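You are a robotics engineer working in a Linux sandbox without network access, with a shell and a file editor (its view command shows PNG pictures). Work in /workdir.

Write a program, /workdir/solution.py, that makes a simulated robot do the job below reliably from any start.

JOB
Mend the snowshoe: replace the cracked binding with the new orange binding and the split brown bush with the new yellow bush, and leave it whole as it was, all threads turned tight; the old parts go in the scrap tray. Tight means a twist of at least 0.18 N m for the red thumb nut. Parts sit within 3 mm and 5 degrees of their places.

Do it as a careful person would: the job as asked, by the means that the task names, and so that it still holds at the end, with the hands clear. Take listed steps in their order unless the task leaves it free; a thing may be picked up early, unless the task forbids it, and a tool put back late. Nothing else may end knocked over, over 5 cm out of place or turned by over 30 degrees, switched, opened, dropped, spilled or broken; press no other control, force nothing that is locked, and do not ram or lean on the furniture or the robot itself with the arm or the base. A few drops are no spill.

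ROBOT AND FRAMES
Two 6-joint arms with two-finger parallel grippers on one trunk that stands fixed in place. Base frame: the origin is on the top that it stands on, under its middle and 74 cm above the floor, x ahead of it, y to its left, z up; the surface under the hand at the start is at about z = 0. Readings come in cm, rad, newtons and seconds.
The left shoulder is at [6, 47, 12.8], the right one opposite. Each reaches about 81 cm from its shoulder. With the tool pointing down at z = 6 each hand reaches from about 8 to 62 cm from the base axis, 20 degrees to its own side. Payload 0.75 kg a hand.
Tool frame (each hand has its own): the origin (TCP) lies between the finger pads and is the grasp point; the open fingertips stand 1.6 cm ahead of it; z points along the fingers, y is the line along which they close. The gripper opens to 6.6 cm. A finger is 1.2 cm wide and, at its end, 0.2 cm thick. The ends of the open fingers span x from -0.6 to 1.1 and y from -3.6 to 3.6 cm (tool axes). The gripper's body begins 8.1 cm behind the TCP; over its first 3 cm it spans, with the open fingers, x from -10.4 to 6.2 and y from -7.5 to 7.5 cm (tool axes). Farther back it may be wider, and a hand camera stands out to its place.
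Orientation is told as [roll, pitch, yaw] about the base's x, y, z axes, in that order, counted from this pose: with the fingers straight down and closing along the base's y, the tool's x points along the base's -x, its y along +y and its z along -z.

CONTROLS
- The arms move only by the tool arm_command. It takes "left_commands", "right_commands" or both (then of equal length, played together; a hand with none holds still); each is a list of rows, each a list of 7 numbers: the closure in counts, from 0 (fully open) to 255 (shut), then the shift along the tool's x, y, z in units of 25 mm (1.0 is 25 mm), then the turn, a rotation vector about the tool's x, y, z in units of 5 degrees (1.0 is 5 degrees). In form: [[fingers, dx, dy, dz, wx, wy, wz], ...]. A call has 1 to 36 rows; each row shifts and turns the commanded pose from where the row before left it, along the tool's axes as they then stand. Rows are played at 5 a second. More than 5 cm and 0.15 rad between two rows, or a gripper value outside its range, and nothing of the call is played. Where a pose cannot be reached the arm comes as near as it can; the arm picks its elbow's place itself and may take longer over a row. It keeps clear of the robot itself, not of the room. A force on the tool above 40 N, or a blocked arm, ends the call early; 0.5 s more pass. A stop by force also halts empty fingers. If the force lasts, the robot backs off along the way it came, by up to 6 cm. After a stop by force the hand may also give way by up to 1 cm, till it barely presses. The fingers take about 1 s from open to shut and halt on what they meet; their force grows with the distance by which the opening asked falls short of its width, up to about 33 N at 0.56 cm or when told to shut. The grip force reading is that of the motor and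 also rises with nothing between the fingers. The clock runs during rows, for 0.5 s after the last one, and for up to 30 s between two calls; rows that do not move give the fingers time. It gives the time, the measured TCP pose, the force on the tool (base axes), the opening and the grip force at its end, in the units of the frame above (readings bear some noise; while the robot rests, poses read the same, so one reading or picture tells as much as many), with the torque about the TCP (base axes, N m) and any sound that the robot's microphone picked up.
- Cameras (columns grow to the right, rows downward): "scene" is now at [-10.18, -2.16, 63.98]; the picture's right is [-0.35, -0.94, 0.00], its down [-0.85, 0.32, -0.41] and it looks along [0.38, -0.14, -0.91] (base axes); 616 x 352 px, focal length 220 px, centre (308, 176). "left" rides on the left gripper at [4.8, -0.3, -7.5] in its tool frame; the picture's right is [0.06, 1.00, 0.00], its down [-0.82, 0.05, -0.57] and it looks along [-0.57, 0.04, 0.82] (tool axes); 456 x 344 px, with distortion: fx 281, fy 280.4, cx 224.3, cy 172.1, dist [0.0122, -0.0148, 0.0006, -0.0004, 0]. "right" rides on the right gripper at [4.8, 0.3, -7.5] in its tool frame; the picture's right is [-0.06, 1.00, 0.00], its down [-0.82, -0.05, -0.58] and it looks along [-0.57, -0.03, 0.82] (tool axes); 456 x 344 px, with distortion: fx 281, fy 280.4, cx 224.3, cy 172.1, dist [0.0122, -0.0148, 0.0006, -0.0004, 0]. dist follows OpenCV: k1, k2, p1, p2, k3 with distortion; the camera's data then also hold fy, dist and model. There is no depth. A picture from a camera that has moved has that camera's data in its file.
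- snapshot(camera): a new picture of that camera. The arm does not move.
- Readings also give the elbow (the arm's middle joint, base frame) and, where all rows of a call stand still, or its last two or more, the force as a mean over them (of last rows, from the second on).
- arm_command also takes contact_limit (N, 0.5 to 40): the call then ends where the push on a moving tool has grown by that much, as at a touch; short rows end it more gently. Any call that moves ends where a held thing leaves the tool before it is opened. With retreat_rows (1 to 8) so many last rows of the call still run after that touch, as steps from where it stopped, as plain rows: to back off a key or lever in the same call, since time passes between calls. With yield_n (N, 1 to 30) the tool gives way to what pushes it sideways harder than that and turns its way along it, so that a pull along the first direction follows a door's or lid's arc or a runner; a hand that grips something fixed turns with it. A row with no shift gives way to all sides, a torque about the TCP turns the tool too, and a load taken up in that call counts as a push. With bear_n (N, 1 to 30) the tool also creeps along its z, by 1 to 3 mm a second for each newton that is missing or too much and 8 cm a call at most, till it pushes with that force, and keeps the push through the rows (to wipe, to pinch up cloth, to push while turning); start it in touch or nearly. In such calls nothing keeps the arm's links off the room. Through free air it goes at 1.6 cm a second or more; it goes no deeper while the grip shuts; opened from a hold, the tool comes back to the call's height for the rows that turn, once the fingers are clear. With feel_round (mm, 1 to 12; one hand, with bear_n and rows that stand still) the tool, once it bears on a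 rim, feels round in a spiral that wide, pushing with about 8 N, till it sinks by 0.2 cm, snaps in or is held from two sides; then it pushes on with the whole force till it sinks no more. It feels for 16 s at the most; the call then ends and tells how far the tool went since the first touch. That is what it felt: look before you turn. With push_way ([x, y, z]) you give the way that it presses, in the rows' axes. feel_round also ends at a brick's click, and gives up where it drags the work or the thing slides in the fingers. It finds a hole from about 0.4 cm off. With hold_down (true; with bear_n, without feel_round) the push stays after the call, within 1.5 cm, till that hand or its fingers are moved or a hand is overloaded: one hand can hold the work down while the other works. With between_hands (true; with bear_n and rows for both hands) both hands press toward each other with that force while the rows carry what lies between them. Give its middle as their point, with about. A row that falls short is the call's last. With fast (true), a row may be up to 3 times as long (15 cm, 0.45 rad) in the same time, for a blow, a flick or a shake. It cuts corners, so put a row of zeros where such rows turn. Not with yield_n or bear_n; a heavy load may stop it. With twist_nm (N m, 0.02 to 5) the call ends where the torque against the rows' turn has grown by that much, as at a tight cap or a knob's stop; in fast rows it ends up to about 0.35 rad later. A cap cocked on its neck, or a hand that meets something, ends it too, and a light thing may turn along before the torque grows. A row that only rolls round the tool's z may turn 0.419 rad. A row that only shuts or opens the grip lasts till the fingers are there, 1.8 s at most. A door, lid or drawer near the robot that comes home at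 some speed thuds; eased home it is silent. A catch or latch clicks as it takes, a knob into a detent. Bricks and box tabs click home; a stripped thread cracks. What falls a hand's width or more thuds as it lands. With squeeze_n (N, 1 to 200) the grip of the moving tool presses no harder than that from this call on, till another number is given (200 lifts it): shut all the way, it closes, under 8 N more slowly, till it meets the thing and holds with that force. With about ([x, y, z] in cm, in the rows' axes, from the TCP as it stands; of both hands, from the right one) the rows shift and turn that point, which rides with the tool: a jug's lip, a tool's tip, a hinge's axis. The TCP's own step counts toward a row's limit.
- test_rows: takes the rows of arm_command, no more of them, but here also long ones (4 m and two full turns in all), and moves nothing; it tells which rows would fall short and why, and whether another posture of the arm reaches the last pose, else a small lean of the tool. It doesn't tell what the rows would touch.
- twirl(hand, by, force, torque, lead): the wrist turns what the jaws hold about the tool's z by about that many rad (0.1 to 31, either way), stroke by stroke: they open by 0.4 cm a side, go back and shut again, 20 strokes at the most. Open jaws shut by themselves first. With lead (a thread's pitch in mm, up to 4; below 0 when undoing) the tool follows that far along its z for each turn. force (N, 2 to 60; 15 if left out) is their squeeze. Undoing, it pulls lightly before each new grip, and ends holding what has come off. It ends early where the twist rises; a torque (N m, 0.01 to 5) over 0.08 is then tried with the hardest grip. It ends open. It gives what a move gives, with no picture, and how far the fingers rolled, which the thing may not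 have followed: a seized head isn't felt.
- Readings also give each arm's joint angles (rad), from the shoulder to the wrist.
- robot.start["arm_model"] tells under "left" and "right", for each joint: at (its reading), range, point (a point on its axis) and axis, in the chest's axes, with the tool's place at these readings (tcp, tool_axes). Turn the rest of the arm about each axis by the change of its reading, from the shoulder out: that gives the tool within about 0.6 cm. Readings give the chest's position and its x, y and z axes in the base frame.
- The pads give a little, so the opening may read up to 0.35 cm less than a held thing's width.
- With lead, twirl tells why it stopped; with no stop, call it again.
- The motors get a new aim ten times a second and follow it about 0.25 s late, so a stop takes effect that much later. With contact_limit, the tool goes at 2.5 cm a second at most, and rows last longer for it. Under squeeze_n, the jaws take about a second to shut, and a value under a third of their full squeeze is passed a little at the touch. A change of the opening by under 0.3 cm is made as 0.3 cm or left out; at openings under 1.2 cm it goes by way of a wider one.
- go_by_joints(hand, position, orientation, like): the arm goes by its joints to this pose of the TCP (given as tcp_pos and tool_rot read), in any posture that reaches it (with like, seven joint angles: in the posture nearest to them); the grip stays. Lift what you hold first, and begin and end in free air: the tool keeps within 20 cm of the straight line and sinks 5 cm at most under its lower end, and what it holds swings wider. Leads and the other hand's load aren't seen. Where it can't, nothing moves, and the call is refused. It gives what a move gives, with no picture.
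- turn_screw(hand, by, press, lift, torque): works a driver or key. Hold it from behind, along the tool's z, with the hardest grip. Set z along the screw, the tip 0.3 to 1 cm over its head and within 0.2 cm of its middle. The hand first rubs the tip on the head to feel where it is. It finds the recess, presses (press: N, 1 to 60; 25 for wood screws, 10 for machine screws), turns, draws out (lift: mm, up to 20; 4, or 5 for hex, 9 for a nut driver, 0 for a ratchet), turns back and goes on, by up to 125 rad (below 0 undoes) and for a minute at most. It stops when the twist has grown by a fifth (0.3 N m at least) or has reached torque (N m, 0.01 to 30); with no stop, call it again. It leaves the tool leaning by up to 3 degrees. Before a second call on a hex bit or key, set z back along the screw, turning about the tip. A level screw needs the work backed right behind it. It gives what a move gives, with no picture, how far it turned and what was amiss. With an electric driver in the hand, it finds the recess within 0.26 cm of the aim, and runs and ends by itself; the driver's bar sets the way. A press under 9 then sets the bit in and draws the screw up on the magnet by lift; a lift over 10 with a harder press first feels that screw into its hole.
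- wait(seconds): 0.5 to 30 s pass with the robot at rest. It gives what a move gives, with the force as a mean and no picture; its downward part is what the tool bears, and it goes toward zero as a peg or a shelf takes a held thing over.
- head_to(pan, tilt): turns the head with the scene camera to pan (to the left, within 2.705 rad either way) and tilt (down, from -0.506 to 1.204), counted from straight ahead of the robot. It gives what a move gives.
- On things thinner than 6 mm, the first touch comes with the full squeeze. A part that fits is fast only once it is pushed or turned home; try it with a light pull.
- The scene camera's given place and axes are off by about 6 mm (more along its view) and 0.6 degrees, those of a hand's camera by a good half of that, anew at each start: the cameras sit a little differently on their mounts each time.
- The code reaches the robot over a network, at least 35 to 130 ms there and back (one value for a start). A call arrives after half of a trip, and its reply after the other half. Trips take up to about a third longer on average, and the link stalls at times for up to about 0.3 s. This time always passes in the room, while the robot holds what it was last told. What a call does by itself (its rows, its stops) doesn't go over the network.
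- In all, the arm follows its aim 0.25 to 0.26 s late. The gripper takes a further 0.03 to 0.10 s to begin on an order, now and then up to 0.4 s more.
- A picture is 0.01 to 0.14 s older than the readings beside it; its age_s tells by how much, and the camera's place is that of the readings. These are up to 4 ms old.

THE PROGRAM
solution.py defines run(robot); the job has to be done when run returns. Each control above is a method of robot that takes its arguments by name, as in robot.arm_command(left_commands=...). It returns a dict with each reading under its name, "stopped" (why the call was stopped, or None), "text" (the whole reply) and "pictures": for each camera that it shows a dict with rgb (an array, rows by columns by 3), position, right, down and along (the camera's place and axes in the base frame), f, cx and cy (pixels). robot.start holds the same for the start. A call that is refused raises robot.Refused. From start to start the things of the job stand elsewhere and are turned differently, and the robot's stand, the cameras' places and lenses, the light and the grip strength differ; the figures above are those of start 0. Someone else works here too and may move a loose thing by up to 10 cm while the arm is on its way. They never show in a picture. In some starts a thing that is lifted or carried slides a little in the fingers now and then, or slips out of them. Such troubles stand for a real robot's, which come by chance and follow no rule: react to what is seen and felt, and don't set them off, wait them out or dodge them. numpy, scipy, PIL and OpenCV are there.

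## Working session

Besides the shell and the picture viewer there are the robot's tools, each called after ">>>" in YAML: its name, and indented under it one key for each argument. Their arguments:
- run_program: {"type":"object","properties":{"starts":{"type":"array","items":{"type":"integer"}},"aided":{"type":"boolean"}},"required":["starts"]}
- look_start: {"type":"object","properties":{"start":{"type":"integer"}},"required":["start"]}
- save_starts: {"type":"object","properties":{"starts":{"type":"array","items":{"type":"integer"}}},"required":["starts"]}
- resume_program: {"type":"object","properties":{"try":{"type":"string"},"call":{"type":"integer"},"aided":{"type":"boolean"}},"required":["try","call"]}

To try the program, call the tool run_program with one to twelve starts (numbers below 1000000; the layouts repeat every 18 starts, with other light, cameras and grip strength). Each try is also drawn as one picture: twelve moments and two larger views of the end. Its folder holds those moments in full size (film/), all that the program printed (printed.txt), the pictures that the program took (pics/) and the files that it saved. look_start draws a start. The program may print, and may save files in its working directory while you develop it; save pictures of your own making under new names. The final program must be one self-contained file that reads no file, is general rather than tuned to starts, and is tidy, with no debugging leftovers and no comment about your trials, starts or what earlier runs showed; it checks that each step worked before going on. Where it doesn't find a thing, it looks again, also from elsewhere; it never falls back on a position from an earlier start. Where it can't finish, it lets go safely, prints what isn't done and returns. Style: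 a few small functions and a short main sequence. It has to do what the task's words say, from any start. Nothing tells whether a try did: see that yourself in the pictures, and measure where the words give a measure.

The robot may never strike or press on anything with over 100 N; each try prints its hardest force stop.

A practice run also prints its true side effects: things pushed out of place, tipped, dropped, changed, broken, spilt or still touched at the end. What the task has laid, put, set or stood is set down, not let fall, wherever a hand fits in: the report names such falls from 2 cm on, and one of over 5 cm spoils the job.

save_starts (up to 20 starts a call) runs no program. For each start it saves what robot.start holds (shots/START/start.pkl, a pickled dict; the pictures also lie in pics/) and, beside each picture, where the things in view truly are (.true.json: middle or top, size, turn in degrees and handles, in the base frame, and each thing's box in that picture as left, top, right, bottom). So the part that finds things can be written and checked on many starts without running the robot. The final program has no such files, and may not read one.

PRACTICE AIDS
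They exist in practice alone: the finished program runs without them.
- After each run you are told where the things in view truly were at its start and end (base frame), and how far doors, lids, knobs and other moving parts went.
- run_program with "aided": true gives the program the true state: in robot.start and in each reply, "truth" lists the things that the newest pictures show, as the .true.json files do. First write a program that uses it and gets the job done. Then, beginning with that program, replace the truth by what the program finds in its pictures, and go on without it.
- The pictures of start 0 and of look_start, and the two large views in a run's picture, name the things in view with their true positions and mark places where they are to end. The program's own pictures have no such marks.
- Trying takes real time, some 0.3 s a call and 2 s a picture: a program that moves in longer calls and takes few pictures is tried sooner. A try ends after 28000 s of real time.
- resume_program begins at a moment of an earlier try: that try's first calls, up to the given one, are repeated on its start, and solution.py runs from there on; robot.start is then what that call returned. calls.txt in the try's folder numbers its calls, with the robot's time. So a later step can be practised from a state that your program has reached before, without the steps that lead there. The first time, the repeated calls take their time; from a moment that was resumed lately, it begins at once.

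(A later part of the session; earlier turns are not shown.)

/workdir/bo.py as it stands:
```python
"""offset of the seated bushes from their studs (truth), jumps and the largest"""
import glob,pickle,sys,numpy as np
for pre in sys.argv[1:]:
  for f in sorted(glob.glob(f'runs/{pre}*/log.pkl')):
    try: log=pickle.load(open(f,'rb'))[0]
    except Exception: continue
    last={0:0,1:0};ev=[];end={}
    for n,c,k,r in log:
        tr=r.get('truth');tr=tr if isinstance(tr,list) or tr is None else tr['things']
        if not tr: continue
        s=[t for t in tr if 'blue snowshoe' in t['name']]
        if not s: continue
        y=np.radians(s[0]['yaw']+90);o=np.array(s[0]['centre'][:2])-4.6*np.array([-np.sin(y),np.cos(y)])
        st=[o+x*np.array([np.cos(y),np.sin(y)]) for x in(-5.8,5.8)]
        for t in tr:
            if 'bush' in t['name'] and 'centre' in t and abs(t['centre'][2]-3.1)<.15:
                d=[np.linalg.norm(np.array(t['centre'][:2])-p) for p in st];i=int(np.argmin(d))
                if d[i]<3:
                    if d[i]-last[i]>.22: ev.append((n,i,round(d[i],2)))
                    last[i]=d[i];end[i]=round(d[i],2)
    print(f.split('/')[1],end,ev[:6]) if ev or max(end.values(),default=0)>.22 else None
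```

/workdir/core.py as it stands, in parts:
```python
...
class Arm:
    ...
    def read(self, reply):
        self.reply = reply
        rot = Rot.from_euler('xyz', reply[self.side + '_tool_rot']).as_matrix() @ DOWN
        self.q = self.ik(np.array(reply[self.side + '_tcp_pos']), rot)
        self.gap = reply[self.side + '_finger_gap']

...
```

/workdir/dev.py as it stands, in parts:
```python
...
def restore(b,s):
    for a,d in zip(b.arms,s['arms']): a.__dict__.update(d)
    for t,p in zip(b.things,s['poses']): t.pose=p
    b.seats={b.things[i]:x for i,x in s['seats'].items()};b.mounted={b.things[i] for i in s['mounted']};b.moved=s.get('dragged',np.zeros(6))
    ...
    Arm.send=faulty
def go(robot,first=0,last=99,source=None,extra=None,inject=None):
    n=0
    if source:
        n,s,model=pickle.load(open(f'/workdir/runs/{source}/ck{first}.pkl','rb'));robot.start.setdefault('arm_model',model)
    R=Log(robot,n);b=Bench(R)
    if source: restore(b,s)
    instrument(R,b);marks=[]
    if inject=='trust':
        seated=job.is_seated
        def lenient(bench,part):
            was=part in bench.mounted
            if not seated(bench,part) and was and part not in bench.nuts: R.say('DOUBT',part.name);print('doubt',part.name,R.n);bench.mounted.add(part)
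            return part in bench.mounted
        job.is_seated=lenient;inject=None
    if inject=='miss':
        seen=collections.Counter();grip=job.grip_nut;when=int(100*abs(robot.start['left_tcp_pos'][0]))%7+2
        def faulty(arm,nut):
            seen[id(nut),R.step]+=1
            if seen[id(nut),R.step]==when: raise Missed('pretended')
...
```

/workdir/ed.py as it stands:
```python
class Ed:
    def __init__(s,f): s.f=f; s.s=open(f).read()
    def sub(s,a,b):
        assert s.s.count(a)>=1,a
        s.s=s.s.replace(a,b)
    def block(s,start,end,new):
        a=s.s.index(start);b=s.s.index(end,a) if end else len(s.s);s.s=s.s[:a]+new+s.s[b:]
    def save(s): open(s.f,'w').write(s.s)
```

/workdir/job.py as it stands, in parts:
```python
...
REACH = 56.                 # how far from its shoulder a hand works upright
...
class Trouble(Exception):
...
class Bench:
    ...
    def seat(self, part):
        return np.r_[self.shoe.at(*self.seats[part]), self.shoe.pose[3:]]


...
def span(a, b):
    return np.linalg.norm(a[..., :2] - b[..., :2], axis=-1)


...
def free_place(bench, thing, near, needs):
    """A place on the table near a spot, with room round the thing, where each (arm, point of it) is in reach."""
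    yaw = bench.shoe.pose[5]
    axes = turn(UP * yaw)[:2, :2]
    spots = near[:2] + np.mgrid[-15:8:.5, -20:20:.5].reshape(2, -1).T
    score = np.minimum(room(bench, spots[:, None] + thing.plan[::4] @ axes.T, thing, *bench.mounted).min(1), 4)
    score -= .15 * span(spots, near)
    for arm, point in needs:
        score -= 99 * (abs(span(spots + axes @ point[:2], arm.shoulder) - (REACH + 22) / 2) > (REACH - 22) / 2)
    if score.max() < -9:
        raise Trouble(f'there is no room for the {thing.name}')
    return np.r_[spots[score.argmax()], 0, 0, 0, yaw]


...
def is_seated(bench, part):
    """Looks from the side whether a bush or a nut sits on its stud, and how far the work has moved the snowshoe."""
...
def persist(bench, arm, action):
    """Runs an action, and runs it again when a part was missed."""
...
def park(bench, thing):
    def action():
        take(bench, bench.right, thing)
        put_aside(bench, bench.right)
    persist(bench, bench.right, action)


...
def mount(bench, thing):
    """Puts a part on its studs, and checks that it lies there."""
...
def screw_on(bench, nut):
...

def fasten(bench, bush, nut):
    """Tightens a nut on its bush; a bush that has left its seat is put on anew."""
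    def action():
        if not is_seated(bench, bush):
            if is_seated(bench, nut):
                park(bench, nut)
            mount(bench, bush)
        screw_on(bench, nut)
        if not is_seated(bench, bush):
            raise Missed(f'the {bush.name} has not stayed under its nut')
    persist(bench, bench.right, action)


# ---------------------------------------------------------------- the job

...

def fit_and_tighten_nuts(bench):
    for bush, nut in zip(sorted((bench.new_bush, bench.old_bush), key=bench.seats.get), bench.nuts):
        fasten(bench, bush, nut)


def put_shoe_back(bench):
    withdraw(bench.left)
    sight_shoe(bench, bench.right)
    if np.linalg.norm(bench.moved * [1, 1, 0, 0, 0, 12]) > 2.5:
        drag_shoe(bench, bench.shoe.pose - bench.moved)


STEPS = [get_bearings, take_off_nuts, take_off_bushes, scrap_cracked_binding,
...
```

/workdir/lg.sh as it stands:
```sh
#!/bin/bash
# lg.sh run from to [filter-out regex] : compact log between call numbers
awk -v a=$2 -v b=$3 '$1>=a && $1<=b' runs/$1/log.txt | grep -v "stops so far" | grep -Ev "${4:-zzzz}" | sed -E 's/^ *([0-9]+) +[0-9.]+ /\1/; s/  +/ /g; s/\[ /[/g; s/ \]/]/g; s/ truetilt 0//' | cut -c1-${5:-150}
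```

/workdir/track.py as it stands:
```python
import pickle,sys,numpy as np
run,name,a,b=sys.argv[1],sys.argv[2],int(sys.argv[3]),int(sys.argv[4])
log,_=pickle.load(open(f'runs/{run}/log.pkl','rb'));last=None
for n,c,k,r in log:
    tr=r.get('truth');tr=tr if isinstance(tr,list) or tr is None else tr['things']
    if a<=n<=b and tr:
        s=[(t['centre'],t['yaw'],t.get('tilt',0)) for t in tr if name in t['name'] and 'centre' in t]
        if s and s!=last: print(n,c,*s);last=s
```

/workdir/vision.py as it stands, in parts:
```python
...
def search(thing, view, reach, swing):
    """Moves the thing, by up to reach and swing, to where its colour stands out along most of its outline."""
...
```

>>> run_program:
  starts: [222,230,114,226,243,244,245,247,249,251,253,255]
  aided: true

```text
start 222: the program ran to its end; ended at 1113 s after 652 calls; force stops 0; side effects: none; picture: runs/043_start222/film.png
truly, at the start (base frame, cm): orange binding middle [40.2, -52.9, 2.7], turned 40.0 degrees; yellow bush middle [42.8, -19.5, 3.1], turned -90.0 degrees; new yellow bush middle [11.0, -30.5, 0.6], turned -154.0 degrees; red thumb nut middle [42.8, -19.5, 4.4], turned -90.0 degrees; red thumb nut middle [31.2, -19.5, 4.4], turned -90.0 degrees; cracked binding middle [37.0, -16.0, 4.7], turned -90.0 degrees; scrap tray top [33.6, 22.6, 0.4], turned -94.0 degrees; scrap tray middle [33.6, 22.6, 1.8], turned -94.0 degrees; blue snowshoe middle [37.0, -14.9, 2.5], turned -90.0 degrees
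truly, at the end (base frame, cm): orange binding middle [37.3, -15.8, 4.7], turned -92.0 degrees; red thumb nut middle [43.0, -19.6, 4.4], turned 178.0 degrees; red thumb nut middle [31.4, -19.2, 4.4], turned 165.0 degrees; cracked binding middle [33.5, 22.6, 3.1], turned 175.0 degrees; split brown bush middle [38.4, 16.2, 1.0], turned 176.0 degrees; scrap tray top [33.6, 22.5, 0.4], turned -94.0 degrees; scrap tray middle [33.6, 22.5, 1.8], turned -94.0 degrees; blue snowshoe middle [37.4, -14.8, 2.5], turned -92.0 degrees
Trying again: the orange binding slipped out.
done 648 1105.8 0@0 1@39 2@191 3@256 4@301 5@350 6@408 7@644

start 230: the program ran to its end; ended at 1192 s after 676 calls; force stops 2, the hardest at 40 N; side effects: none; picture: runs/043_start230/film.png
truly, at the start (base frame, cm): orange binding middle [25.6, -32.2, 2.7], turned -5.0 degrees; new yellow bush middle [19.4, -2.8, 0.6], turned 76.0 degrees; red thumb nut middle [42.8, 0.5, 4.4], turned -90.0 degrees; red thumb nut middle [31.2, 0.5, 4.4], turned -90.0 degrees; cracked binding middle [37.0, 4.0, 4.7], turned -90.0 degrees; split brown bush middle [31.2, 0.5, 3.1], turned -90.0 degrees; scrap tray top [39.3, 44.1, 0.4], turned -102.0 degrees; blue snowshoe middle [37.0, 5.1, 2.5], turned -90.0 degrees; snowshoe leaflet middle [62.4, 6.0, 13.3], turned -92.0 degrees; scrap tray middle [39.3, 44.1, 1.8], turned -102.0 degrees
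truly, at the end (base frame, cm): orange binding middle [36.3, 3.7, 4.7], turned -92.0 degrees; yellow bush middle [42.0, 0.0, 3.1], turned -109.0 degrees; new yellow bush middle [30.5, 0.3, 3.1], turned 73.0 degrees; red thumb nut middle [42.0, -0.1, 4.4], turned 158.0 degrees; red thumb nut middle [30.4, 0.3, 4.4], turned 137.0 degrees; cracked binding middle [39.6, 44.2, 3.1], turned 168.0 degrees; split brown bush middle [43.7, 37.3, 1.0], turned 168.0 degrees; scrap tray top [39.3, 44.1, 0.4], turned -102.0 degrees; scrap tray middle [39.3, 44.1, 1.8], turned -102.0 degrees
done 672 1186.2 0@0 1@39 2@217 3@265 4@289 5@362 6@419 7@647

start 114: the program ran to its end; ended at 1141 s after 637 calls; force stops 0; side effects: none; picture: runs/043_start114/film.png
truly, at the start (base frame, cm): orange binding middle [40.2, -52.9, 2.7], turned 40.0 degrees; yellow bush middle [42.8, -19.5, 3.1], turned -90.0 degrees; new yellow bush middle [11.0, -30.5, 0.6], turned -154.0 degrees; red thumb nut middle [42.8, -19.5, 4.4], turned -90.0 degrees; red thumb nut middle [31.2, -19.5, 4.4], turned -90.0 degrees; cracked binding middle [37.0, -16.0, 4.7], turned -90.0 degrees; split brown bush middle [31.2, -19.5, 3.1], turned -90.0 degrees; scrap tray top [33.6, 22.6, 0.4], turned -94.0 degrees; blue snowshoe middle [37.0, -14.9, 2.5], turned -90.0 degrees; scrap tray middle [33.6, 22.6, 1.8], turned -94.0 degrees; snowshoe leaflet middle [68.6, -14.8, 13.3], turned -92.0 degrees
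truly, at the end (base frame, cm): orange binding middle [37.8, -16.2, 4.7], turned -89.0 degrees; red thumb nut middle [43.7, -19.7, 4.4], turned 179.0 degrees; red thumb nut middle [32.1, -19.9, 4.4], turned 165.0 degrees; cracked binding middle [33.6, 22.6, 3.1], turned 176.0 degrees; split brown bush middle [38.7, 16.1, 1.0], turned 175.0 degrees; scrap tray top [33.6, 22.5, 0.4], turned -94.0 degrees; scrap tray middle [33.6, 22.5, 1.8], turned -94.0 degrees; blue snowshoe middle [37.8, -15.1, 2.5], turned -89.0 degrees
Trying again: the cracked binding is not under the hand.
done 633 1133.6 0@0 1@41 2@195 3@258 4@310 5@344 6@401 7@629

start 226: the program ran to its end; ended at 1147 s after 667 calls; force stops 0; side effects: none; picture: runs/043_start226/film.png
truly, at the start (base frame, cm): orange binding middle [23.2, -31.9, 2.7], turned -169.0 degrees; yellow bush middle [42.8, 0.5, 3.1], turned -90.0 degrees; new yellow bush middle [16.5, -11.8, 0.6], turned -88.0 degrees; red thumb nut middle [42.8, 0.5, 4.4], turned -90.0 degrees; red thumb nut middle [31.2, 0.5, 4.4], turned -90.0 degrees; cracked binding middle [37.0, 4.0, 4.7], turned -90.0 degrees; split brown bush middle [31.2, 0.5, 3.1], turned -90.0 degrees; scrap tray top [35.6, 43.1, 0.4], turned -94.0 degrees; blue snowshoe middle [37.0, 5.1, 2.5], turned -90.0 degrees; scrap tray middle [35.6, 43.1, 1.8], turned -94.0 degrees; snowshoe leaflet middle [65.7, 0.4, 13.3], turned -100.0 degrees
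truly, at the end (base frame, cm): orange binding middle [36.8, 3.5, 4.7], turned -91.0 degrees; yellow bush middle [42.5, 0.0, 3.1], turned -106.0 degrees; new yellow bush middle [30.9, 0.2, 3.1], turned -87.0 degrees; red thumb nut middle [42.5, -0.1, 4.4], turned -178.0 degrees; red thumb nut middle [30.9, 0.1, 4.4], turned 139.0 degrees; cracked binding middle [35.8, 43.2, 3.1], turned 176.0 degrees; split brown bush middle [40.7, 36.9, 1.0], turned 176.0 degrees; scrap tray top [35.6, 43.1, 0.4], turned -94.0 degrees; scrap tray middle [35.6, 43.1, 1.8], turned -94.0 degrees
done 663 1142.5 0@0 1@39 2@213 3@259 4@283 5@316 6@380 7@640

start 243: the program ran to its end; ended at 1099 s after 628 calls; force stops 0; side effects: none; picture: runs/043_start243/film.png
truly, at the start (base frame, cm): orange binding middle [31.0, -46.6, 2.7], turned 175.0 degrees; yellow bush middle [37.8, -14.5, 3.1], turned -90.0 degrees; new yellow bush middle [17.4, -23.7, 0.6], turned -115.0 degrees; red thumb nut middle [37.8, -14.5, 4.4], turned -90.0 degrees; red thumb nut middle [26.2, -14.5, 4.4], turned -90.0 degrees; cracked binding middle [32.0, -11.0, 4.7], turned -90.0 degrees; split brown bush middle [26.2, -14.5, 3.1], turned -90.0 degrees; scrap tray top [35.1, 28.9, 0.4], turned -88.0 degrees; blue snowshoe middle [32.0, -9.9, 2.5], turned -90.0 degrees; scrap tray middle [35.1, 28.9, 1.8], turned -88.0 degrees; snowshoe leaflet middle [64.2, -1.7, 13.3], turned -88.0 degrees
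truly, at the end (base frame, cm): orange binding middle [32.7, -11.6, 4.7], turned -88.0 degrees; red thumb nut middle [38.7, -15.0, 4.4], turned 158.0 degrees; red thumb nut middle [27.1, -15.2, 4.4], turned 154.0 degrees; cracked binding middle [35.0, 28.8, 3.1], turned -179.0 degrees; split brown bush middle [40.8, 22.9, 1.0], turned -171.0 degrees; scrap tray top [35.1, 28.9, 0.4], turned -88.0 degrees; scrap tray middle [35.1, 28.9, 1.8], turned -88.0 degrees; blue snowshoe middle [32.8, -10.5, 2.5], turned -89.0 degrees
done 624 1091.5 0@0 1@39 2@190 3@255 4@299 5@332 6@395 7@620

start 244: the program ran to its end; ended at 1131 s after 662 calls; force stops 0; side effects: none; picture: runs/043_start244/film.png
truly, at the start (base frame, cm): orange binding middle [23.2, -31.9, 2.7], turned -169.0 degrees; yellow bush middle [42.8, 0.5, 3.1], turned -90.0 degrees; new yellow bush middle [16.4, -11.8, 0.6], turned -88.0 degrees; red thumb nut middle [42.8, 0.5, 4.4], turned -90.0 degrees; red thumb nut middle [31.2, 0.5, 4.4], turned -90.0 degrees; cracked binding middle [37.0, 4.0, 4.7], turned -90.0 degrees; split brown bush middle [31.2, 0.5, 3.1], turned -90.0 degrees; scrap tray top [35.6, 43.1, 0.4], turned -94.0 degrees; blue snowshoe middle [37.0, 5.1, 2.5], turned -90.0 degrees; scrap tray middle [35.6, 43.1, 1.8], turned -94.0 degrees; snowshoe leaflet middle [65.7, 0.4, 13.3], turned -100.0 degrees
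truly, at the end (base frame, cm): orange binding middle [36.4, 3.4, 4.7], turned -92.0 degrees; yellow bush middle [42.0, -0.2, 3.1], turned -151.0 degrees; new yellow bush middle [30.3, 0.1, 3.1], turned -110.0 degrees; red thumb nut middle [42.0, -0.3, 4.4], turned 168.0 degrees; red thumb nut middle [30.4, 0.1, 4.4], turned 156.0 degrees; cracked binding middle [35.9, 43.3, 3.1], turned 177.0 degrees; split brown bush middle [41.1, 36.7, 1.0], turned 177.0 degrees; scrap tray top [35.6, 43.1, 0.4], turned -94.0 degrees; scrap tray middle [35.6, 43.1, 1.8], turned -94.0 degrees
done 658 1125.5 0@0 1@39 2@219 3@284 4@310 5@345 6@404 7@635

start 245: the program ran to its end; ended at 1102 s after 647 calls; force stops 0; side effects: none; picture: runs/043_start245/film.png
truly, at the start (base frame, cm): orange binding middle [52.1, -43.8, 2.7], turned 5.0 degrees; yellow bush middle [42.8, -14.5, 3.1], turned -90.0 degrees; new yellow bush middle [21.3, -20.2, 0.6], turned 171.0 degrees; red thumb nut middle [42.8, -14.5, 4.4], turned -90.0 degrees; red thumb nut middle [31.2, -14.5, 4.4], turned -90.0 degrees; cracked binding middle [37.0, -11.0, 4.7], turned -90.0 degrees; split brown bush middle [31.2, -14.5, 3.1], turned -90.0 degrees; scrap tray top [37.4, 26.4, 0.4], turned -87.0 degrees; blue snowshoe middle [37.0, -9.9, 2.5], turned -90.0 degrees; scrap tray middle [37.4, 26.4, 1.8], turned -87.0 degrees; snowshoe leaflet middle [66.3, -4.8, 13.3], turned -87.0 degrees
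truly, at the end (base frame, cm): orange binding middle [37.2, -11.4, 4.7], turned -91.0 degrees; red thumb nut middle [42.9, -15.0, 4.4], turned 154.0 degrees; red thumb nut middle [31.3, -14.9, 4.4], turned 141.0 degrees; cracked binding middle [37.5, 26.5, 3.1], turned -177.0 degrees; split brown bush middle [43.3, 20.7, 1.0], turned -177.0 degrees; scrap tray top [37.4, 26.4, 0.4], turned -87.0 degrees; scrap tray middle [37.4, 26.4, 1.8], turned -87.0 degrees; blue snowshoe middle [37.1, -10.4, 2.5], turned -91.0 degrees
Trying again: the cracked binding slipped out.
Trying again: the new bush is not under the hand.
done 643 1094.7 0@0 1@39 2@196 3@259 4@313 5@347 6@416 7@639

start 247: the program ran to its end; ended at 1065 s after 622 calls; force stops 0; side effects: none; picture: runs/043_start247/film.png
truly, at the start (base frame, cm): orange binding middle [54.0, -44.9, 2.7], turned 4.0 degrees; yellow bush middle [42.8, -14.5, 3.1], turned -90.0 degrees; new yellow bush middle [18.3, -35.0, 0.6], turned 121.0 degrees; red thumb nut middle [42.8, -14.5, 4.4], turned -90.0 degrees; red thumb nut middle [31.2, -14.5, 4.4], turned -90.0 degrees; cracked binding middle [37.0, -11.0, 4.7], turned -90.0 degrees; split brown bush middle [31.2, -14.5, 3.1], turned -90.0 degrees; scrap tray top [42.2, 29.0, 0.4], turned -71.0 degrees; blue snowshoe middle [37.0, -9.9, 2.5], turned -90.0 degrees; scrap tray middle [42.2, 29.0, 1.8], turned -71.0 degrees; snowshoe leaflet middle [68.8, -10.3, 13.3], turned -88.0 degrees
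truly, at the end (base frame, cm): orange binding middle [37.6, -11.6, 4.7], turned -89.0 degrees; red thumb nut middle [43.5, -15.1, 4.4], turned 161.0 degrees; red thumb nut middle [31.9, -15.1, 4.4], turned 156.0 degrees; cracked binding middle [42.6, 29.2, 3.1], turned -161.0 degrees; split brown bush middle [49.5, 25.0, 1.0], turned -161.0 degrees; scrap tray top [42.2, 28.9, 0.4], turned -71.0 degrees; scrap tray middle [42.2, 28.9, 1.8], turned -71.0 degrees; blue snowshoe middle [37.7, -10.5, 2.5], turned -90.0 degrees
done 618 1057.6 0@0 1@39 2@196 3@259 4@299 5@335 6@392 7@614

start 249: the program ran to its end; ended at 1221 s after 672 calls; force stops 0; side effects: none; picture: runs/043_start249/film.png
truly, at the start (base frame, cm): orange binding middle [35.1, -42.3, 2.7], turned 159.0 degrees; new yellow bush middle [14.5, -18.9, 0.6], turned -56.0 degrees; red thumb nut middle [42.8, -9.5, 4.4], turned -90.0 degrees; red thumb nut middle [31.2, -9.5, 4.4], turned -90.0 degrees; cracked binding middle [37.0, -6.0, 4.7], turned -90.0 degrees; split brown bush middle [31.2, -9.5, 3.1], turned -90.0 degrees; scrap tray top [31.6, 29.8, 0.4], turned -90.0 degrees; blue snowshoe middle [37.0, -4.9, 2.5], turned -90.0 degrees; scrap tray middle [31.6, 29.8, 1.8], turned -90.0 degrees; snowshoe leaflet middle [60.9, -10.6, 13.3], turned -90.0 degrees
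truly, at the end (base frame, cm): orange binding middle [37.2, -6.7, 4.7], turned -90.0 degrees; red thumb nut middle [43.0, -10.2, 4.4], turned 154.0 degrees; red thumb nut middle [31.4, -10.2, 4.4], turned 155.0 degrees; cracked binding middle [31.6, 29.9, 3.1], turned -180.0 degrees; split brown bush middle [37.1, 23.9, 1.0], turned 168.0 degrees; scrap tray top [31.5, 29.8, 0.4], turned -90.0 degrees; scrap tray middle [31.5, 29.8, 1.8], turned -90.0 degrees
Trying again: the cracked binding is not under the hand.
Trying again: the orange binding slipped out.
done 668 1212.7 0@0 1@39 2@204 3@270 4@321 5@371 6@429 7@664

start 251: the program ran to its end; ended at 1112 s after 621 calls; force stops 0; side effects: none; picture: runs/043_start251/film.png
truly, at the start (base frame, cm): orange binding middle [44.9, -52.5, 2.7], turned -83.0 degrees; yellow bush middle [37.8, -19.5, 3.1], turned -90.0 degrees; new yellow bush middle [10.8, -19.3, 0.6], turned -137.0 degrees; red thumb nut middle [37.8, -19.5, 4.4], turned -90.0 degrees; red thumb nut middle [26.2, -19.5, 4.4], turned -90.0 degrees; cracked binding middle [32.0, -16.0, 4.7], turned -90.0 degrees; split brown bush middle [26.2, -19.5, 3.1], turned -90.0 degrees; scrap tray top [35.6, 24.4, 0.4], turned -81.0 degrees; blue snowshoe middle [32.0, -14.9, 2.5], turned -90.0 degrees; scrap tray middle [35.6, 24.4, 1.8], turned -81.0 degrees; snowshoe leaflet middle [59.5, -11.3, 13.3], turned -77.0 degrees
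truly, at the end (base frame, cm): orange binding middle [32.5, -16.4, 4.7], turned -90.0 degrees; yellow bush middle [38.4, -19.9, 3.1], turned -104.0 degrees; red thumb nut middle [38.5, -19.9, 4.4], turned 155.0 degrees; red thumb nut middle [26.9, -20.0, 4.4], turned 154.0 degrees; cracked binding middle [35.7, 24.5, 3.1], turned -170.0 degrees; split brown bush middle [41.9, 19.4, 1.0], turned -170.0 degrees; scrap tray top [35.6, 24.4, 0.4], turned -81.0 degrees; scrap tray middle [35.6, 24.4, 1.8], turned -81.0 degrees; blue snowshoe middle [32.6, -15.3, 2.5], turned -90.0 degrees
Trying again: the nut is not under the hand.
done 617 1104.6 0@0 1@39 2@185 3@250 4@292 5@325 6@382 7@613

start 253: the program ran to its end; ended at 1133 s after 630 calls; force stops 0; side effects: none; picture: runs/043_start253/film.png
truly, at the start (base frame, cm): orange binding middle [35.9, -58.0, 2.7], turned 6.0 degrees; new yellow bush middle [46.2, -18.1, 0.6], turned -11.0 degrees; red thumb nut middle [37.8, -19.5, 4.4], turned -90.0 degrees; red thumb nut middle [26.2, -19.5, 4.4], turned -90.0 degrees; cracked binding middle [32.0, -16.0, 4.7], turned -90.0 degrees; scrap tray top [33.6, 22.8, 0.4], turned -100.0 degrees; scrap tray middle [33.6, 22.8, 1.8], turned -100.0 degrees; blue snowshoe middle [32.0, -14.9, 2.5], turned -90.0 degrees; snowshoe leaflet middle [61.0, -19.0, 13.3], turned -94.0 degrees
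truly, at the end (base frame, cm): orange binding middle [32.2, -16.7, 4.7], turned -90.0 degrees; new yellow bush middle [26.5, -20.2, 3.1], turned 165.0 degrees; red thumb nut middle [38.1, -20.3, 4.4], turned 167.0 degrees; red thumb nut middle [26.5, -20.3, 4.4], turned 135.0 degrees; cracked binding middle [33.9, 22.9, 3.1], turned 170.0 degrees; split brown bush middle [38.1, 15.8, 1.0], turned 170.0 degrees; scrap tray top [33.6, 22.8, 0.4], turned -100.0 degrees; scrap tray middle [33.6, 22.8, 1.8], turned -100.0 degrees; blue snowshoe middle [32.3, -15.6, 2.5], turned -90.0 degrees; snowshoe leaflet middle [61.0, -19.0, 13.3], turned -94.0 degrees
done 626 1125.7 0@0 1@39 2@190 3@254 4@297 5@330 6@386 7@622

start 255: the program ran to its end; ended at 1096 s after 629 calls; force stops 0; side effects: none; picture: runs/043_start255/film.png
truly, at the start (base frame, cm): orange binding middle [16.3, -28.3, 2.7], turned 68.0 degrees; yellow bush middle [37.8, 5.5, 3.1], turned -90.0 degrees; new yellow bush middle [44.9, -3.6, 0.6], turned 21.0 degrees; red thumb nut middle [37.8, 5.5, 4.4], turned -90.0 degrees; red thumb nut middle [26.2, 5.5, 4.4], turned -90.0 degrees; cracked binding middle [32.0, 9.0, 4.7], turned -90.0 degrees; scrap tray top [44.5, 47.5, 0.4], turned -92.0 degrees; blue snowshoe middle [32.0, 10.1, 2.5], turned -90.0 degrees; snowshoe leaflet middle [60.9, 3.9, 13.3], turned -92.0 degrees; scrap tray middle [44.5, 47.5, 1.8], turned -92.0 degrees
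truly, at the end (base frame, cm): orange binding middle [32.1, 8.8, 4.7], turned -91.0 degrees; yellow bush middle [37.9, 5.2, 3.1], turned -104.0 degrees; new yellow bush middle [26.4, 5.4, 3.1], turned -159.0 degrees; red thumb nut middle [38.0, 5.2, 4.4], turned 136.0 degrees; red thumb nut middle [26.4, 5.4, 4.4], turned 139.0 degrees; cracked binding middle [44.8, 47.6, 3.1], turned 178.0 degrees; split brown bush middle [49.9, 41.2, 1.0], turned 179.0 degrees; scrap tray top [44.5, 47.5, 0.4], turned -92.0 degrees; scrap tray middle [44.5, 47.5, 1.8], turned -92.0 degrees; blue snowshoe middle [32.2, 9.9, 2.5], turned -91.0 degrees
done 625 1091.1 0@0 1@39 2@217 3@265 4@289 5@324 6@382 7@602
```

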